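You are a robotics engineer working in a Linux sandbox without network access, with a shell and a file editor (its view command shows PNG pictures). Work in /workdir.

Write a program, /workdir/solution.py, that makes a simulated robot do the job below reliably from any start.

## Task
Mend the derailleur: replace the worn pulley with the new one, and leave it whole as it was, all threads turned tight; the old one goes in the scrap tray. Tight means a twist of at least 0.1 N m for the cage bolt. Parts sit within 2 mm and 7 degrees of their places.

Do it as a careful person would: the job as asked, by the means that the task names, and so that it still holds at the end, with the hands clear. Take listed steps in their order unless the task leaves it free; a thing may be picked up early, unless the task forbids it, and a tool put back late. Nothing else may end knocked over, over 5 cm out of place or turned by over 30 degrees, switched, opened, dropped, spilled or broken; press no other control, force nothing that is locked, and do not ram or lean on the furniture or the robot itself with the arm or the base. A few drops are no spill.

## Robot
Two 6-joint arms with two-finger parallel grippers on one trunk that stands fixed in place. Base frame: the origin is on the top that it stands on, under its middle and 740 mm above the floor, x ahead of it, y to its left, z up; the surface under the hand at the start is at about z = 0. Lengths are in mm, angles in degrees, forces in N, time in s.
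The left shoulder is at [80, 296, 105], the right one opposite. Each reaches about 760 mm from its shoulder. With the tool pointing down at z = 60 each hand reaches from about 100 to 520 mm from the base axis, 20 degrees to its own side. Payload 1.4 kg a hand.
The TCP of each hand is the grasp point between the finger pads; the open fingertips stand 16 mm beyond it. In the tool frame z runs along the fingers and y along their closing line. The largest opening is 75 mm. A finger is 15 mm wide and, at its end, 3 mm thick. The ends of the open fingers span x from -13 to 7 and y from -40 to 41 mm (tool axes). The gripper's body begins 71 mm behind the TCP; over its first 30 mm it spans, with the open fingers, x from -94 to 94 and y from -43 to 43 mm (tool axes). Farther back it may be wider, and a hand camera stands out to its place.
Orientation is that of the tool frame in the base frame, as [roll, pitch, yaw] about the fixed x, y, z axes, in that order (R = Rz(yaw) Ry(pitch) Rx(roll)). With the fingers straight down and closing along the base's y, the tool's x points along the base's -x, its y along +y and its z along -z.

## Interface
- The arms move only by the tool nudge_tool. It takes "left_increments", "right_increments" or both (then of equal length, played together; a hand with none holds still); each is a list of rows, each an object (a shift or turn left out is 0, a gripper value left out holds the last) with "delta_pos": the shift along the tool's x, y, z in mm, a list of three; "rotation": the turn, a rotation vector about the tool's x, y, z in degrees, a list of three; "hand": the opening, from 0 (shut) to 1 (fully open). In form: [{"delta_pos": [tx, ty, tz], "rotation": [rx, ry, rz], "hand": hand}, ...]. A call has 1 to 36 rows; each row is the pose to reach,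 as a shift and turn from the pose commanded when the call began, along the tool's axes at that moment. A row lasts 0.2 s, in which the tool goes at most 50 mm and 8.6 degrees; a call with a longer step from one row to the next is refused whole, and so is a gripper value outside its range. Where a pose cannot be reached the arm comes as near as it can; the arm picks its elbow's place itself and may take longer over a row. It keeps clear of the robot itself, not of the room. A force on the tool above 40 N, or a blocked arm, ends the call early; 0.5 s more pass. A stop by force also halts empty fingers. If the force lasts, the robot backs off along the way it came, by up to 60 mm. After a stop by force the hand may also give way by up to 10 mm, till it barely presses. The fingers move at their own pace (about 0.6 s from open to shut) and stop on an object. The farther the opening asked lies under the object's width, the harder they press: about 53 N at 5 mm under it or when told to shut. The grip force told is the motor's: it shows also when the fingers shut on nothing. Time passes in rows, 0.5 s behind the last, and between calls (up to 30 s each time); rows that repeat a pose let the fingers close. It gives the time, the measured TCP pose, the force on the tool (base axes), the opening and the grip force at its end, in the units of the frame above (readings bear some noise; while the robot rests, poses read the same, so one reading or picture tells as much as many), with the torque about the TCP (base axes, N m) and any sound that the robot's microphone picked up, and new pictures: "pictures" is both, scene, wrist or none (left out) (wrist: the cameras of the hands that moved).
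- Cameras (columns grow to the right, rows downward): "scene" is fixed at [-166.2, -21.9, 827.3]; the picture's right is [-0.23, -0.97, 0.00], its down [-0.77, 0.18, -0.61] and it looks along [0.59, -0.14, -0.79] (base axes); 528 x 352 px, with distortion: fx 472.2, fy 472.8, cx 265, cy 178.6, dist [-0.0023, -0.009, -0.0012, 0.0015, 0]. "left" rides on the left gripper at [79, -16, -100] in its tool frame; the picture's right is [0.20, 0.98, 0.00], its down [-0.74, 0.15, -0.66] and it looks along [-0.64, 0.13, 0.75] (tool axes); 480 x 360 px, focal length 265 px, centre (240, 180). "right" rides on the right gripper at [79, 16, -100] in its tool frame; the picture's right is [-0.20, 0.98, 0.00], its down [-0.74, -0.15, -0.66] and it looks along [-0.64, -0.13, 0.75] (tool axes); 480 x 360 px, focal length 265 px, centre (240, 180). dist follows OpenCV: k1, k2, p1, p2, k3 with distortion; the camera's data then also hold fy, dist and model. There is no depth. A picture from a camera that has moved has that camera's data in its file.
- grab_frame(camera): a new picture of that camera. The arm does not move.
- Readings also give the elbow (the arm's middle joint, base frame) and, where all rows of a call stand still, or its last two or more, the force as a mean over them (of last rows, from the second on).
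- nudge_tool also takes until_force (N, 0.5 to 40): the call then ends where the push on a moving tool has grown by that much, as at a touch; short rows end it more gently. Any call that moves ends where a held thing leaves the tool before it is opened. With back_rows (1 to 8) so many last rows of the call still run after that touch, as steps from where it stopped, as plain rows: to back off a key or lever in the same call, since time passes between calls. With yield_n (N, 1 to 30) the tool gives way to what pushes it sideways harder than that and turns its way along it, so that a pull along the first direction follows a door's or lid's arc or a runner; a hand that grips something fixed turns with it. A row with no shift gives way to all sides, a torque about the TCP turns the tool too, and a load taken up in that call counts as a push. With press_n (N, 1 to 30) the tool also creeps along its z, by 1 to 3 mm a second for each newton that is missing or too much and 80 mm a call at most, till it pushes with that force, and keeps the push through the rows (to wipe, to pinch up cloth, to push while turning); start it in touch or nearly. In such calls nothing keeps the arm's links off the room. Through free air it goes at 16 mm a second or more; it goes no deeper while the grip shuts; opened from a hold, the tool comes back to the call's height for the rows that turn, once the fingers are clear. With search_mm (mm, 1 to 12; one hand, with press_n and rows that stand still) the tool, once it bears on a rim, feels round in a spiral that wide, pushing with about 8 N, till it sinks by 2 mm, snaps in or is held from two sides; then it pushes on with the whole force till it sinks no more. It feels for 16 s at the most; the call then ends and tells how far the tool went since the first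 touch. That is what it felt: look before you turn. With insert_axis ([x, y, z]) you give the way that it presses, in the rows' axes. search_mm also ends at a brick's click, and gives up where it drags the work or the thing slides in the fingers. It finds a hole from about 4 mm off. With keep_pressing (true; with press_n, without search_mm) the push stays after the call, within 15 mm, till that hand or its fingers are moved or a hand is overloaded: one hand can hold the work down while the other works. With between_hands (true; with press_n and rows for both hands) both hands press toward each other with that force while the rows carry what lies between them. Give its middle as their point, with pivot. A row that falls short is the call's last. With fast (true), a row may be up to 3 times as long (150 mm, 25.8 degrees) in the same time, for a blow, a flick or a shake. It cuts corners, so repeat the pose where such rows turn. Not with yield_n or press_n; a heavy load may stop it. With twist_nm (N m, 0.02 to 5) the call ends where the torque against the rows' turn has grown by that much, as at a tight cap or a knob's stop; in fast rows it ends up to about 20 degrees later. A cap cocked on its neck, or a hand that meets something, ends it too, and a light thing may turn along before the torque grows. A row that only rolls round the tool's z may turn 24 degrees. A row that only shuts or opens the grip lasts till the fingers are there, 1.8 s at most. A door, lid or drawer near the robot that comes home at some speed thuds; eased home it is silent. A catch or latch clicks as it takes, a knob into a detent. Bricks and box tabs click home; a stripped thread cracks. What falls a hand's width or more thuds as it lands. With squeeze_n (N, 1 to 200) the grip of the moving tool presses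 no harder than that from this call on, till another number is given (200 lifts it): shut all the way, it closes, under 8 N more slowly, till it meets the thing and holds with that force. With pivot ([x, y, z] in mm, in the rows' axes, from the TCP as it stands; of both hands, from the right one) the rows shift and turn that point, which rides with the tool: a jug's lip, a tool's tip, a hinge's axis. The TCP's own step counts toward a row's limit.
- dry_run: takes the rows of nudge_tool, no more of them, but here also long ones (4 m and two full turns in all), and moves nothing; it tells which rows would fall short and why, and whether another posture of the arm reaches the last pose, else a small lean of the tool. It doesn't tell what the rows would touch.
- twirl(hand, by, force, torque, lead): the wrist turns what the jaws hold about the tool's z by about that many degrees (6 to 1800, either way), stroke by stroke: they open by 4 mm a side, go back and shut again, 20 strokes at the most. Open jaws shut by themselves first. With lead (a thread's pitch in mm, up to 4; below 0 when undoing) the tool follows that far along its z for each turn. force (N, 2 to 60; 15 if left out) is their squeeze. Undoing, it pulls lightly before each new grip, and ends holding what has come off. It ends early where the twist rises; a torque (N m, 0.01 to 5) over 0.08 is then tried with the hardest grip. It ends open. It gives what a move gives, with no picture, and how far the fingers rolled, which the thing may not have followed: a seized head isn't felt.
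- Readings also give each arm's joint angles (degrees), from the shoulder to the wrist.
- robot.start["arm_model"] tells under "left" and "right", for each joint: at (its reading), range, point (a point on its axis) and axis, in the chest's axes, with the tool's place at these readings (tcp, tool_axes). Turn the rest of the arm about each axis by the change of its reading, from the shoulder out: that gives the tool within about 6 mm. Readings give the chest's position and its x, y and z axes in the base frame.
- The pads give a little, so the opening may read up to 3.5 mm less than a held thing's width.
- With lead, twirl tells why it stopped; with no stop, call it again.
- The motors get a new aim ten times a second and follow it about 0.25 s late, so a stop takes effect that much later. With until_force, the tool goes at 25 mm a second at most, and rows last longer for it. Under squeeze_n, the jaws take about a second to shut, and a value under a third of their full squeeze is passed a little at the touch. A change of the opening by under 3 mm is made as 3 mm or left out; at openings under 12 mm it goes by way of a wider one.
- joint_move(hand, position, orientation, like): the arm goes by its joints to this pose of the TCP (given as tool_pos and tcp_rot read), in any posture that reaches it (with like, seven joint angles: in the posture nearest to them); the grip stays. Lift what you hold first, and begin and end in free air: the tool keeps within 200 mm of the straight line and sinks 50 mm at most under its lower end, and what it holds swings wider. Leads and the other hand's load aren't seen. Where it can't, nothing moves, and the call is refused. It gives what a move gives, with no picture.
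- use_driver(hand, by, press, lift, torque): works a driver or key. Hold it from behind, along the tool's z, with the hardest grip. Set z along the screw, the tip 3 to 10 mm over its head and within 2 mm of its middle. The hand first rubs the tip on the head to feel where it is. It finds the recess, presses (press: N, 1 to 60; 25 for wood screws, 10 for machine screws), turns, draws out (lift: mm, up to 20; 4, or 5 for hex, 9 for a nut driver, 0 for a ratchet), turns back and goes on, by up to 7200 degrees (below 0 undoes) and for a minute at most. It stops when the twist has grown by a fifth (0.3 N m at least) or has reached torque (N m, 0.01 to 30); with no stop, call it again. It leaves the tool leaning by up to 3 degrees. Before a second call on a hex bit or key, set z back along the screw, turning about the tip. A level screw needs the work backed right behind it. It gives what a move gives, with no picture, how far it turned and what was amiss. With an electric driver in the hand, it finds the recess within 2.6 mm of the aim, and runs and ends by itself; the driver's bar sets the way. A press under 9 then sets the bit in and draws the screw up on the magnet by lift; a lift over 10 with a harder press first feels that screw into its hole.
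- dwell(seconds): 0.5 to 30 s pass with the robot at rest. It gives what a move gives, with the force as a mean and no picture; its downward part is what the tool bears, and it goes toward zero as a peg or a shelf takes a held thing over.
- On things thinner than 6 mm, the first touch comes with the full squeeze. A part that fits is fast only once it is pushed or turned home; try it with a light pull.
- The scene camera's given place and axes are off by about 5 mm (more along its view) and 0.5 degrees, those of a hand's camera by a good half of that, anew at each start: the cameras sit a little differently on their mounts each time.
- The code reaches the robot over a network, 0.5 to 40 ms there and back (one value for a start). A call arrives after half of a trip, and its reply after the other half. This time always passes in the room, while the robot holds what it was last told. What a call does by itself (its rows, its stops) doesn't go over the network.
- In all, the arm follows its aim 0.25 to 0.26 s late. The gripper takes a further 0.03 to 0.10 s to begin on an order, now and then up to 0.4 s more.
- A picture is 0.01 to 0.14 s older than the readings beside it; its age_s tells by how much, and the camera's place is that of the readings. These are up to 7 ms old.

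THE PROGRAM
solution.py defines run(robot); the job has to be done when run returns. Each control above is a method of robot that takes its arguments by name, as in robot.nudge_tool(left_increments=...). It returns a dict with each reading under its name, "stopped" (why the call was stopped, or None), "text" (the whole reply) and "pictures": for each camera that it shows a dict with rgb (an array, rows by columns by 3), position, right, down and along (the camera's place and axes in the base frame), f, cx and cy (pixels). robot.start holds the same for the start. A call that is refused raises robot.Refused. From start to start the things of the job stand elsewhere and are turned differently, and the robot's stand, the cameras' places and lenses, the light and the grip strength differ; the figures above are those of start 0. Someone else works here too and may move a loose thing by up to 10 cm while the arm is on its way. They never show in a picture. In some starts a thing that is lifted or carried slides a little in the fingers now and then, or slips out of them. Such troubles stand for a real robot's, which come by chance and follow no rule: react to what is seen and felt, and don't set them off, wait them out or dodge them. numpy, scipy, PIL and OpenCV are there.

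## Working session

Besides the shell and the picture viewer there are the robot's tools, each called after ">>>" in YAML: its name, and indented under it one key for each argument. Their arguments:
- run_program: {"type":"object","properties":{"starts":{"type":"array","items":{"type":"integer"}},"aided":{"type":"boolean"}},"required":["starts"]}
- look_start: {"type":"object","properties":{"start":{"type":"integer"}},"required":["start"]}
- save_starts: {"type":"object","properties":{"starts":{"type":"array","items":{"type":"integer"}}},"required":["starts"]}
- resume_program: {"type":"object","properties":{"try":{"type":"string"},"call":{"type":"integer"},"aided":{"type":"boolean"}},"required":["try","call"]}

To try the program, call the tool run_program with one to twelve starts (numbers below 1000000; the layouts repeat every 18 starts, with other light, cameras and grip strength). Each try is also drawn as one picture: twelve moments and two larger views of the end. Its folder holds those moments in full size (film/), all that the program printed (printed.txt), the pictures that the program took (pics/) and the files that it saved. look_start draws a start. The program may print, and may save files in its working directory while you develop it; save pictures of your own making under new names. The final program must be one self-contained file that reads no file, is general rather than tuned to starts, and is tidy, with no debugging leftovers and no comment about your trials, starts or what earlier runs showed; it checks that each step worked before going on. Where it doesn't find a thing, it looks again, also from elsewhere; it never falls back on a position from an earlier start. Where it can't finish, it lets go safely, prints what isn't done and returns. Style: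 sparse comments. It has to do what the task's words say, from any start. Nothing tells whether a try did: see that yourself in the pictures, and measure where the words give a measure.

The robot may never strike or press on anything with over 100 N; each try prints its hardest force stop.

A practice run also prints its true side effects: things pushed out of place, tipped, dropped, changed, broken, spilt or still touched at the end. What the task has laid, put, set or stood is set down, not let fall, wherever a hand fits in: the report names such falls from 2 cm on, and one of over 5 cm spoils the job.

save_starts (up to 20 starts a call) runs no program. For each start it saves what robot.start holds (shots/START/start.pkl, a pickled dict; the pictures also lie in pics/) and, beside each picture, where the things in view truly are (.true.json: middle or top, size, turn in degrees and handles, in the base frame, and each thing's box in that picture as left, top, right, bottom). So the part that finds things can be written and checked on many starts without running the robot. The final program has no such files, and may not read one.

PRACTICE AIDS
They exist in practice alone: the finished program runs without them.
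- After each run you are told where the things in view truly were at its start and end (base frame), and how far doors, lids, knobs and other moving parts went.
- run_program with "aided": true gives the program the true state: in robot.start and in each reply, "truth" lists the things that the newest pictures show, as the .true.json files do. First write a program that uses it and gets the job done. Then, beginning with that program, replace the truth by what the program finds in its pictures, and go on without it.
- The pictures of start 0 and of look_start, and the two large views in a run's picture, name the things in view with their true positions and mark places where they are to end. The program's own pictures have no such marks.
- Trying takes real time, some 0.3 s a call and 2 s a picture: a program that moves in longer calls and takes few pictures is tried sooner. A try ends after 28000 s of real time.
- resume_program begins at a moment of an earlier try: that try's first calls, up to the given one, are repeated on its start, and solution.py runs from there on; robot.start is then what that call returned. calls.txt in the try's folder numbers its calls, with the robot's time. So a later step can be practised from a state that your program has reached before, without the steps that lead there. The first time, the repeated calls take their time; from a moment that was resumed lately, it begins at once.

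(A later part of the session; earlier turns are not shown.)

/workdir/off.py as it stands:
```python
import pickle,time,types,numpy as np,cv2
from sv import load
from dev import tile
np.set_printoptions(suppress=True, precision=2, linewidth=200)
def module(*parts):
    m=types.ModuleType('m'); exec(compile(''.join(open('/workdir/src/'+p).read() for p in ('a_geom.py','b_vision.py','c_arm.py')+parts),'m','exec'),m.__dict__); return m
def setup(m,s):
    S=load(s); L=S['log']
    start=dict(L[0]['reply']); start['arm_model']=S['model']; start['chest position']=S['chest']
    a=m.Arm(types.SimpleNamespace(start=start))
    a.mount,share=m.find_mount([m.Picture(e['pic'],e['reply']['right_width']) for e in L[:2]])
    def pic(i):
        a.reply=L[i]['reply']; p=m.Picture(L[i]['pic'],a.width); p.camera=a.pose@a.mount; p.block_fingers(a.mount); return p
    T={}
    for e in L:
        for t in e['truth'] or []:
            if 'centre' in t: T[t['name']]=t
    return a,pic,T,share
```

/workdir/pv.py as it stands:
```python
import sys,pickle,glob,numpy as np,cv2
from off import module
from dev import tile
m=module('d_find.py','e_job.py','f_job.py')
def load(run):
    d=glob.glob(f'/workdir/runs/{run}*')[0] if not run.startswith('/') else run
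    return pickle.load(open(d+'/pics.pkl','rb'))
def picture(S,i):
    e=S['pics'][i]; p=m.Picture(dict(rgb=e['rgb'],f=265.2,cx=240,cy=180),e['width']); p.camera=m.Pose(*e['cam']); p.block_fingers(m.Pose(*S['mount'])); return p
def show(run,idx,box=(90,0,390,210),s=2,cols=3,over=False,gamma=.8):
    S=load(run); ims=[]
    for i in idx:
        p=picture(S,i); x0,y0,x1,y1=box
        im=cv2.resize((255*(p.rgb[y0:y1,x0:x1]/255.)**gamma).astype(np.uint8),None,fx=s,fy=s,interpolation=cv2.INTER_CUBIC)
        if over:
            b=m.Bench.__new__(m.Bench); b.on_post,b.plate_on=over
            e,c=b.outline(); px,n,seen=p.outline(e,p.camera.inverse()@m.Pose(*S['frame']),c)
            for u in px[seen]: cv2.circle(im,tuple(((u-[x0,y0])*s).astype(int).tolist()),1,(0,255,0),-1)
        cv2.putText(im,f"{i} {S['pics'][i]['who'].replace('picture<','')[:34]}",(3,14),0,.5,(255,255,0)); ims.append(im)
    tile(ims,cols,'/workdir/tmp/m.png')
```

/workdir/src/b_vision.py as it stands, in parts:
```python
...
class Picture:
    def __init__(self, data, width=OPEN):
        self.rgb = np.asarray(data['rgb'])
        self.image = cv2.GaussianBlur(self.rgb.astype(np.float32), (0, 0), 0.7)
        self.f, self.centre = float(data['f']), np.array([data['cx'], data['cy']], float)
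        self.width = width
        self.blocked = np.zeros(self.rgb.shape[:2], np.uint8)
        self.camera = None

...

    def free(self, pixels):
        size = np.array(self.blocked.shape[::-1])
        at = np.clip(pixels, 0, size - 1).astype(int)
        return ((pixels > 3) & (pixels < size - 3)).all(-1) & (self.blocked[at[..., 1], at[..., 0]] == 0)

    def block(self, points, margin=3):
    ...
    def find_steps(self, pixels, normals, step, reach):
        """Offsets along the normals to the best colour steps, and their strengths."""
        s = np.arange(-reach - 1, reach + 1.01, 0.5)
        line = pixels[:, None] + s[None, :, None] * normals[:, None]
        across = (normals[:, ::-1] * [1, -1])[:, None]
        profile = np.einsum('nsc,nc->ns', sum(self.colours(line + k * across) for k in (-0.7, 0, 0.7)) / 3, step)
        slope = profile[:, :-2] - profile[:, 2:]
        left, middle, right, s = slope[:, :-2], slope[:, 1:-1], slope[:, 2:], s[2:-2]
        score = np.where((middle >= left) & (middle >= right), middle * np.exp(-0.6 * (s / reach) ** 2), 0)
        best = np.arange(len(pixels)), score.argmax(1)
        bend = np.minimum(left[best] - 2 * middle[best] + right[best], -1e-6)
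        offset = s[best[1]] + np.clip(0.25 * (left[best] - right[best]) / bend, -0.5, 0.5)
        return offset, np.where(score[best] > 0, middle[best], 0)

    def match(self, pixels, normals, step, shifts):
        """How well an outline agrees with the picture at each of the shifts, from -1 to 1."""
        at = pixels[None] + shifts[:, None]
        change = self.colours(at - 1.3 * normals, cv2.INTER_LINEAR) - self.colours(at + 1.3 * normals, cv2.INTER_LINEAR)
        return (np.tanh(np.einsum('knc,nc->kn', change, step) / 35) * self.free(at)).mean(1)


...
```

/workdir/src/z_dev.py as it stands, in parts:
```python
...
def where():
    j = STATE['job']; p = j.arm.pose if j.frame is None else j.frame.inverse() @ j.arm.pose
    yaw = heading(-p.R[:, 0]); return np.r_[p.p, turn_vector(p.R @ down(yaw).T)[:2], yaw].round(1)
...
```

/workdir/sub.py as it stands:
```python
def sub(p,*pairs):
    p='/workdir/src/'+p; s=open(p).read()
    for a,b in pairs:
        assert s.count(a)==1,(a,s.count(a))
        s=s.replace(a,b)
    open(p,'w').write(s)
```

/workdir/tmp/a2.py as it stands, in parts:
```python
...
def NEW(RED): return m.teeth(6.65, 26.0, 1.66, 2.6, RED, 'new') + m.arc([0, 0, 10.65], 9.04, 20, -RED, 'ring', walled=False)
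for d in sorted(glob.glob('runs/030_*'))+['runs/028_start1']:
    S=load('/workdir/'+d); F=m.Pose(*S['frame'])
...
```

View /workdir/tmp/m.png

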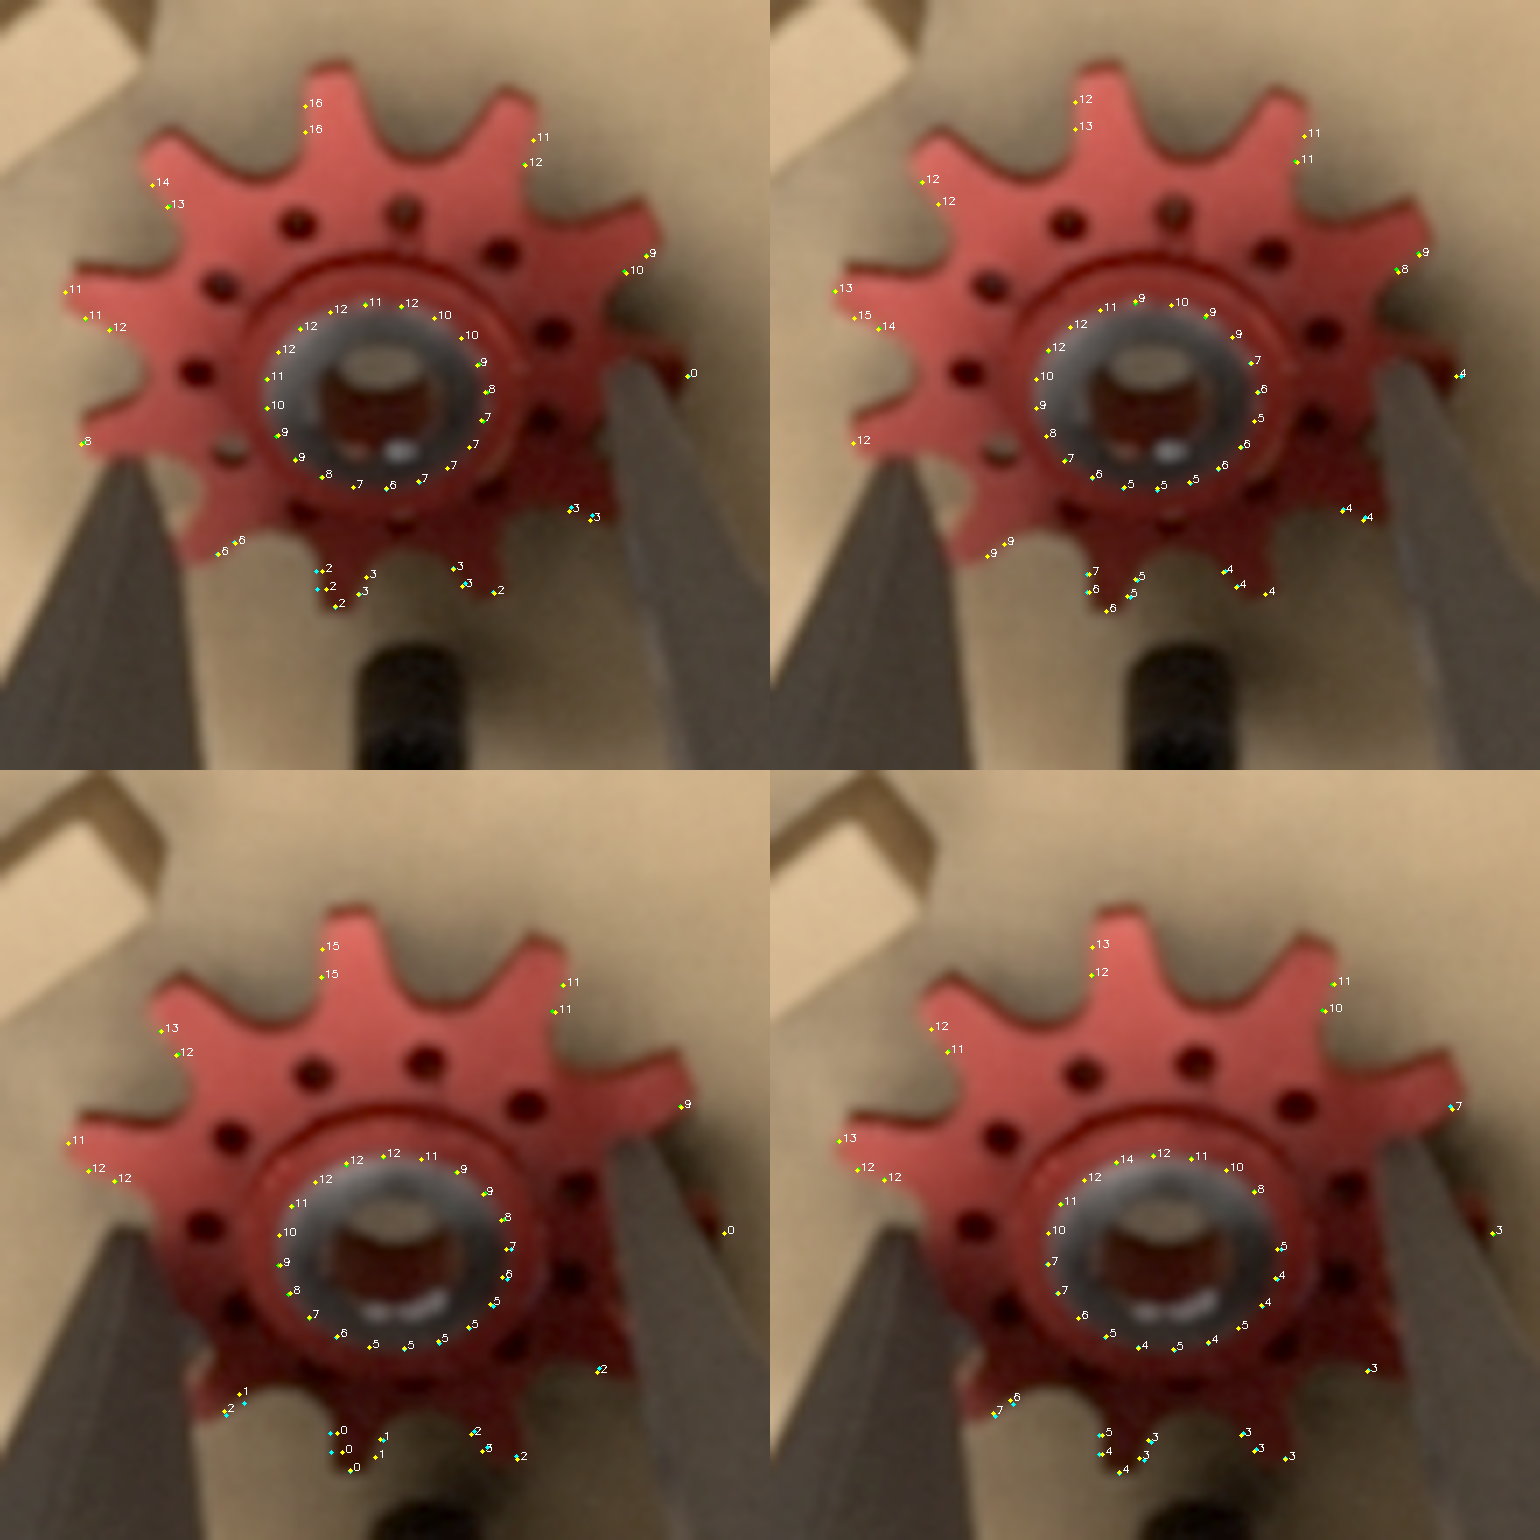

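```bash
cd /workdir; python3 - <<'E'
from sub import sub
sub('b_vision.py',
("""        self.f, self.centre =""","""        self.gain = np.clip(110 / (cv2.GaussianBlur(self.image.mean(2), (0, 0), 3) + 10), 1, 3)
        self.f, self.centre ="""),
("""    def free(self, pixels):
        size = np.array(self.blocked.shape[::-1])
        at = np.clip(pixels, 0, size - 1).astype(int)
        return ((pixels > 3) & (pixels < size - 3)).all(-1) & (self.blocked[at[..., 1], at[..., 0]] == 0)
""","""    def cells(self, pixels):
        at = np.clip(pixels, 0, np.subtract(self.blocked.shape[::-1], 1)).astype(int)
        return at[..., 1], at[..., 0]

    def free(self, pixels):
        inside = (pixels > 3) & (pixels < np.subtract(self.blocked.shape[::-1], 3))
        return inside.all(-1) & (self.blocked[self.cells(pixels)] == 0)
"""),
("np.where(score[best] > 0, middle[best], 0)","np.where(score[best] > 0, middle[best], 0) * self.gain[self.cells(pixels)]"),
("np.einsum('knc,nc->kn', change, step) / 35)","np.einsum('knc,nc->kn', change, step) * self.gain[self.cells(at)] / 35)"))
E
sed -i "s/for d in sorted(glob.glob('runs\/030_\*'))+/for d in [x for x in sorted(glob.glob('runs\/030_*')) if '15' not in x]+/; s/REDS=.*/REDS=[np.array(v) for v in ([0.6,-.3,-.3],[.6,-.55,-.15],[.65,-.7,0],[.7,-.75,-.1])]/" tmp/a2.py; python3 tmp/a2.py | cut -c1-175
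```

```text
_start0 15 picture<pick_p  50 0.98 [ 0.1 -0.  -0.2]     50 0.98 [-0.2  0.   0.3]     51 1.00 [-0.1  0.   0.2]     49 0.96 [-0.2  0.   0.2]   
_start0 16 picture<pick_p  43 1.00 [ 0.1 -0.  -0. ]     43 1.00 [-0.5  0.   0.7]     43 1.00 [-0.5  0.   0.7]     43 1.00 [-0.4  0.   0.6]   
_start0 17 picture<pick_p  41 0.95 [-0.3  0.1  0.4]     43 0.98 [-0.5  0.2  0.6]     43 0.98 [-0.5  0.2  0.7]     42 0.95 [-0.5  0.2  0.6]   
_start0 18 check_load<tak  33 0.89 [-0.1  0.1  0. ]     33 0.89 [ 0.1  0.  -0.1]     34 0.92 [-0.  0.  0.]        31 0.84 [ 0.1  0.  -0.1]   
start10 16 picture<pick_p  53 0.96 [-0.  -0.1 -0.2]     55 1.00 [-0.1  0.1  0. ]     55 1.00 [-0.  -0.1 -0.3]     55 1.00 [-0.1  0.1  0.1]   
start10 17 picture<pick_p  41 0.91 [-0.  -0.3 -0.3]     42 0.93 [-0.1  0.   0.2]     43 0.96 [-0.1 -0.1 -0. ]     43 0.96 [-0.1  0.   0.2]   
start10 18 picture<pick_p  32 0.78 [-0.2 -0.4 -0.3]     36 0.88 [-0.1 -0.   0.3]     36 0.86 [-0.1 -0.3 -0.1]     38 0.93 [-0.1 -0.1  0.2]   
start10 19 check_load<tak   5 0.12 [1.5 0.1 0.2]         5 0.12 [1.6 0.3 0.3]         8 0.19 [1.7 0.  0. ]         7 0.17 [1.4 0.1 1.8]      
start12 16 picture<pick_p  51 1.00 [ 0.1 -0.  -0.1]     50 1.00 [ 0.1 -0.  -0.1]     51 1.00 [ 0. -0. -0.]        50 1.00 [ 0.1 -0.  -0.1]   
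start16 15 picture<pick_p  50 0.98 [-0. -0. -0.]        51 1.00 [ 0.  -0.  -0.3]     51 1.00 [ 0.   0.  -0.4]     51 1.00 [ 0.  -0.  -0.3]   
start16 16 picture<pick_p  44 1.00 [ 0.  -0.1  0. ]     44 1.00 [ 0.1 -0.2  0.1]     44 1.00 [ 0.1 -0.2  0.1]     44 1.00 [ 0.1 -0.2  0.1]   
start16 17 picture<pick_p  42 1.00 [-0.  -0.1  0.1]     42 1.00 [ 0.  -0.2  0.1]     42 1.00 [ 0.  -0.2  0.1]     42 1.00 [ 0.1 -0.2  0.2]   
start16 18 check_load<tak  40 1.00 [ 0.   0.  -0.1]     39 1.00 [-0.   0.1 -0.2]     39 1.00 [-0.   0.1 -0.3]     39 1.00 [-0.   0.1 -0.2]   
start17 15 picture<pick_p  56 1.00 [-0.  -0.   0.1]     56 1.00 [-0.  -0.  -0.2]     56 1.00 [-0.  -0.  -0.2]     56 1.00 [-0.1 -0.  -0.1]   
start17 16 picture<pick_p  44 1.00 [-0.   0.1  0.1]     44 1.00 [-0.1  0.1  0.1]     44 1.00 [-0.1  0.1  0.1]     44 1.00 [-0.1  0.1  0.1]   
start17 17 picture<pick_p  41 1.00 [ 0.2  0.  -0.3]     41 1.00 [-0.1  0.1  0.2]     41 1.00 [-0.1  0.   0.1]     41 1.00 [-0.1  0.   0.2]   
start17 18 check_load<tak  41 0.95 [-0. -0.  0.]        43 1.00 [-0.3  0.   0.4]     43 1.00 [-0.2  0.1  0.4]     42 0.98 [-0.3  0.   0.4]   
_start2 17 picture<pick_p  52 0.90 [-0.  -0.  -0.1]     58 1.00 [-0.1  0.1 -0.1]     58 1.00 [-0.   0.  -0.2]     57 0.98 [-0.1  0.1 -0.1]   
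_start2 18 picture<pick_p  39 0.85 [ 0.1 -0.  -0.3]     46 1.00 [-0.1  0.1 -0. ]     46 1.00 [-0.   0.1 -0.1]     46 1.00 [-0.1  0.1  0. ]   
_start2 19 picture<pick_p  31 0.67 [-0.  -0.6 -0.4]     42 0.91 [-0.1 -0.6 -0.4]     41 0.89 [-0.1 -0.5 -0.4]     42 0.91 [-0.2 -0.5 -0.3]   
_start2 21 picture<pick_p  51 1.00 [-0.1  0.1  0.1]     51 1.00 [ 0.1 -0.1 -0.1]     51 1.00 [ 0.1 -0.1 -0.1]     51 1.00 [ 0.1 -0.1 -0.1]   
_start2 22 picture<pick_p  40 0.91 [ 0.2 -0.2 -0.1]     44 1.00 [-0.1  0.   0.1]     44 1.00 [-0.1  0.1  0.1]     44 1.00 [-0.1  0.1  0.1]   
_start2 23 picture<pick_p  31 0.74 [-0.  -0.  -0.1]     42 1.00 [-0.1  0.1  0.1]     42 1.00 [-0.1  0.1  0.1]     42 1.00 [-0.2  0.2  0.1]   
_start2 24 check_load<tak  33 0.80 [ 0.2 -0.2 -0.2]     40 0.98 [ 0.2 -0.1 -0.1]     38 0.93 [ 0.1 -0.1 -0.1]     40 0.98 [ 0.2 -0.1 -0.1]   
_start4 16 picture<pick_p  50 0.98 [-0.2  0.1  0.2]     51 1.00 [ 0.3 -0.1 -0.2]     50 0.98 [ 0.5 -0.2 -0.3]     51 1.00 [ 0.3 -0.1 -0.2]   
_start4 17 picture<pick_p  41 0.85 [-0.4  0.2  0.3]     47 0.98 [ 0.7 -0.3 -0.3]     47 0.98 [ 0.7 -0.3 -0.4]     47 0.98 [ 0.7 -0.3 -0.4]   
_start4 18 picture<pick_p  41 0.89 [0.  0.  0.1]        44 0.96 [ 1.  -0.5 -0.6]     46 1.00 [ 0.9 -0.5 -0.6]     43 0.93 [ 1.1 -0.6 -0.7]   
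_start4 20 picture<pick_p  50 0.98 [-0.3  0.   0.2]     50 0.98 [ 0.3 -0.1 -0.2]     51 1.00 [ 0.3 -0.1 -0.2]     50 0.98 [ 0.4 -0.1 -0.3]   
_start4 21 picture<pick_p  49 0.96 [-0.   0.1  0. ]     51 1.00 [ 1.2 -0.3 -0.8]     51 1.00 [ 1.  -0.3 -0.7]     51 1.00 [ 1.2 -0.3 -0.9]   
_start4 22 picture<pick_p  44 0.92 [ 0.1 -0.  -0.1]     47 0.98 [ 1.  -0.3 -0.6]     48 1.00 [ 0.9 -0.3 -0.5]     47 0.98 [ 1.  -0.3 -0.6]   
_start4 24 picture<pick_p  49 0.96 [-0.1  0.   0.1]     51 1.00 [ 0.5 -0.2 -0.4]     51 1.00 [ 0.6 -0.2 -0.4]     51 1.00 [ 0.5 -0.2 -0.4]   
_start4 25 picture<pick_p  42 0.82 [-0.2  0.1  0.2]     48 0.94 [ 0.8 -0.3 -0.5]     51 1.00 [ 0.8 -0.3 -0.4]     48 0.94 [ 0.9 -0.3 -0.5]   
_start4 26 picture<pick_p  39 0.85 [-0.2  0.1  0.1]     43 0.93 [ 0.9 -0.3 -0.5]     45 0.98 [ 1.  -0.4 -0.6]     43 0.93 [ 1.  -0.4 -0.6]   
_start4 28 picture<pick_p  49 0.96 [-0.1  0.1  0.1]     49 0.96 [ 0.3 -0.1 -0.2]     51 1.00 [ 0.4 -0.1 -0.2]     49 0.96 [ 0.3 -0.1 -0.2]   
_start4 29 picture<pick_p  40 0.87 [-0.3  0.2  0.3]     45 0.98 [ 1.  -0.5 -0.7]     46 1.00 [ 0.9 -0.4 -0.5]     45 0.98 [ 0.9 -0.5 -0.6]   
_start4 30 picture<pick_p  38 0.84 [ 0.1  0.  -0.1]     46 1.00 [ 1.3 -0.5 -0.8]     46 1.00 [ 1.3 -0.5 -0.8]     46 1.00 [ 1.3 -0.5 -0.8]   
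_start4 32 picture<pick_p  50 0.98 [-0.   0.1 -0. ]     51 1.00 [ 0.4 -0.1 -0.3]     51 1.00 [ 0.4 -0.1 -0.3]     51 1.00 [ 0.3 -0.  -0.3]   
_start4 33 picture<pick_p  43 0.93 [-0.1  0.   0.1]     45 1.00 [ 0.6 -0.2 -0.3]     45 1.00 [ 0.6 -0.2 -0.3]     45 1.00 [ 0.6 -0.2 -0.3]   
_start4 34 picture<pick_p  45 0.96 [-0.4  0.1  0.2]     47 1.00 [ 0.6 -0.2 -0.4]     47 1.00 [ 0.6 -0.2 -0.3]     47 1.00 [ 0.7 -0.3 -0.4]   
_start4 36 picture<pick_p  50 0.98 [-0.1  0.1  0.1]     51 1.00 [ 0.4 -0.1 -0.2]     51 1.00 [ 0.5 -0.1 -0.3]     51 1.00 [ 0.4 -0.1 -0.2]   
_start4 37 picture<pick_p  42 0.91 [-0.2  0.1  0.1]     45 0.98 [ 0.8 -0.3 -0.5]     45 0.98 [ 0.8 -0.3 -0.5]     44 0.96 [ 0.8 -0.3 -0.5]   
_start4 38 picture<pick_p  38 0.86 [-0.4  0.1  0.2]     43 0.98 [ 1.  -0.4 -0.6]     43 0.98 [ 0.7 -0.3 -0.4]     43 0.98 [ 1.1 -0.5 -0.7]   
_start4 40 picture<pick_p  50 0.98 [-0.1 -0.   0.1]     51 1.00 [ 0.2 -0.1 -0.1]     51 1.00 [ 0.3 -0.1 -0.1]     51 1.00 [ 0.2 -0.1 -0.1]   
_start4 41 picture<pick_p  47 0.96 [-0.3  0.   0.2]     48 0.98 [ 0.4 -0.2 -0.2]     49 1.00 [ 0.4 -0.2 -0.2]     48 0.98 [ 0.4 -0.2 -0.1]   
_start4 42 picture<pick_p  42 0.86 [-0.4  0.1  0.3]     48 0.98 [ 0.7 -0.2 -0.4]     49 1.00 [ 0.6 -0.2 -0.3]     48 0.98 [ 0.7 -0.3 -0.4]   
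_start4 44 picture<pick_p  50 0.98 [-0.3  0.1  0.1]     50 0.98 [ 0.1 -0.  -0.1]     50 0.98 [ 0.1 -0.  -0.1]     50 0.98 [ 0.1 -0.  -0.1]   
_start4 45 picture<pick_p  46 0.90 [-0.1  0.1  0.1]     51 1.00 [ 0.4 -0.1 -0.2]     51 1.00 [ 0.3 -0.  -0.1]     51 1.00 [ 0.4 -0.1 -0.2]   
_start4 46 picture<pick_p  46 0.92 [-0.1  0.   0.1]     50 1.00 [ 0.4 -0.2 -0.2]     50 1.00 [ 0.3 -0.1 -0.2]     49 0.98 [ 0.4 -0.2 -0.2]   
_start1 51 picture<pick_p  45 0.88 [-0.1 -0.  -0.2]     45 0.88 [-0.1 -0.1 -0.3]     45 0.88 [-0.1 -0.1 -0.1]     45 0.88 [-0.1 -0.1 -0.3]   
_start1 52 picture<pick_p   0 0.00 [0. 0. 0.]            0 0.00 [0. 0. 0.]            0 0.00 [0. 0. 0.]            0 0.00 [0. 0. 0.]         
_start1 54 picture<pick_p  56 1.00 [ 0.  -0.  -0.1]     56 1.00 [ 0.  -0.  -0.1]     56 1.00 [ 0.  -0.1 -0.1]     56 1.00 [-0.  -0.1 -0.2]   
_start1 55 picture<pick_p  44 1.00 [-0.1 -0.1 -0.3]     43 0.98 [-0.1  0.  -0.1]     44 1.00 [-0.1 -0.1 -0.2]     42 0.95 [-0.1 -0.  -0.2]   
_start1 56 picture<pick_p  44 1.00 [-0.  -0.1 -0.2]     42 0.95 [ 0.  -0.1 -0.2]     43 0.98 [-0.  -0.1 -0.2]     42 0.95 [ 0.  -0.1 -0.2]   
_start1 57 check_load<tak  40 0.98 [-0.1 -0.2 -0.2]     40 0.98 [-0.2 -0.2 -0.3]     40 0.98 [-0.1 -0.2 -0.2]     42 0.98 [-0.1 -0.2 -0.2]   
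_start1 59 check_load<fit  41 0.98 [ 0.1 -0.  -0.1]     43 0.98 [ 0.2 -0.1 -0.1]     43 0.98 [ 0.1 -0.1 -0. ]     42 0.95 [ 0.2 -0.1 -0.1]   
_start1 62 picture<look<f  52 0.98 [ 0.1  0.  -0.1]     52 0.98 [-0.1  0.   0.1]     52 0.98 [-0.  0.  0.]        52 0.98 [-0.1  0.   0.1]   
```

```bash
cd /workdir; grep -c stopped runs/028_start1/trace.txt; grep stopped runs/028_start1/trace.txt | cut -c1-220 | head; python3 - <<'E'
from pv import *
S=load('028_start1')
print(len(S['pics']),[(i,e['who'].replace('picture<','')[:26]) for i,e in enumerate(S['pics'])][39:72])
show('028_start1',[42,46,47,48,49,63,64,65,66],box=(60,0,420,240),s=1.6)
E
```

```text
3
224 281s fingers<grip_flange<undo 3 [ 71.5   0.7  82.3   0.4  -0.1 -61. ] F [0.4, 0.1, 0.7] Mz -0.02 w 7.0 stopped in row 3 (right hand): the held thing left the tool; the commanded pose is now the measured one 
505 631s roll<run_in 31 [ 75.5  -0.6  76.6   0.5  -1.  159.6] F [1.2, 0.9, 1.3] Mz -0.02 w 11.8 stopped in row 3 (right hand): the torque grew by the amount asked; the commanded pose is now the measured one 
610 772s roll<run_in 31 [  0.1   1.1  78.7   1.   -1.  122.1] F [0.5, -0.1, 1.2] Mz -0.03 w 6.7 stopped in row 9 (right hand): the torque grew by the amount asked; the commanded pose is now the measured one 
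107 [(39, 'look<turn_back<undo'), (40, 'look<views<free_spot'), (41, 'look<remove_plate'), (42, 'look<servo<remove_plate'), (43, 'check_load<remove_plate'), (44, 'look<scrap_worn'), (45, 'look<servo<scrap_worn'), (46, 'look<servo<scrap_worn'), (47, 'check_load<scrap_worn'), (48, 'way_to_tray<scrap_worn'), (49, 'scrap_worn'), (50, 'examine_new<take_new<fit_n'), (51, 'pick_pulley<take_new<fit_n'), (52, 'pick_pulley<take_new<fit_n'), (53, 'examine_new<take_new<fit_n'), (54, 'pick_pulley<take_new<fit_n'), (55, 'pick_pulley<take_new<fit_n'), (56, 'pick_pulley<take_new<fit_n'), (57, 'check_load<take_new<fit_ne'), (58, 'look<fit_new'), (59, 'check_load<fit_new'), (60, 'look<servo<fit_new'), (61, 'look<servo<fit_new'), (62, 'look<fit_new'), (63, 'return_plate'), (64, 'return_plate'), (65, 'look<return_plate'), (66, 'check_load<return_plate'), (67, 'look<servo<return_plate'), (68, 'look<servo<return_plate'), (69, 'look<return_plate'), (70, 'look<come_to_bolt<run_in'), (71, 'look<servo<come_to_bolt')]
```

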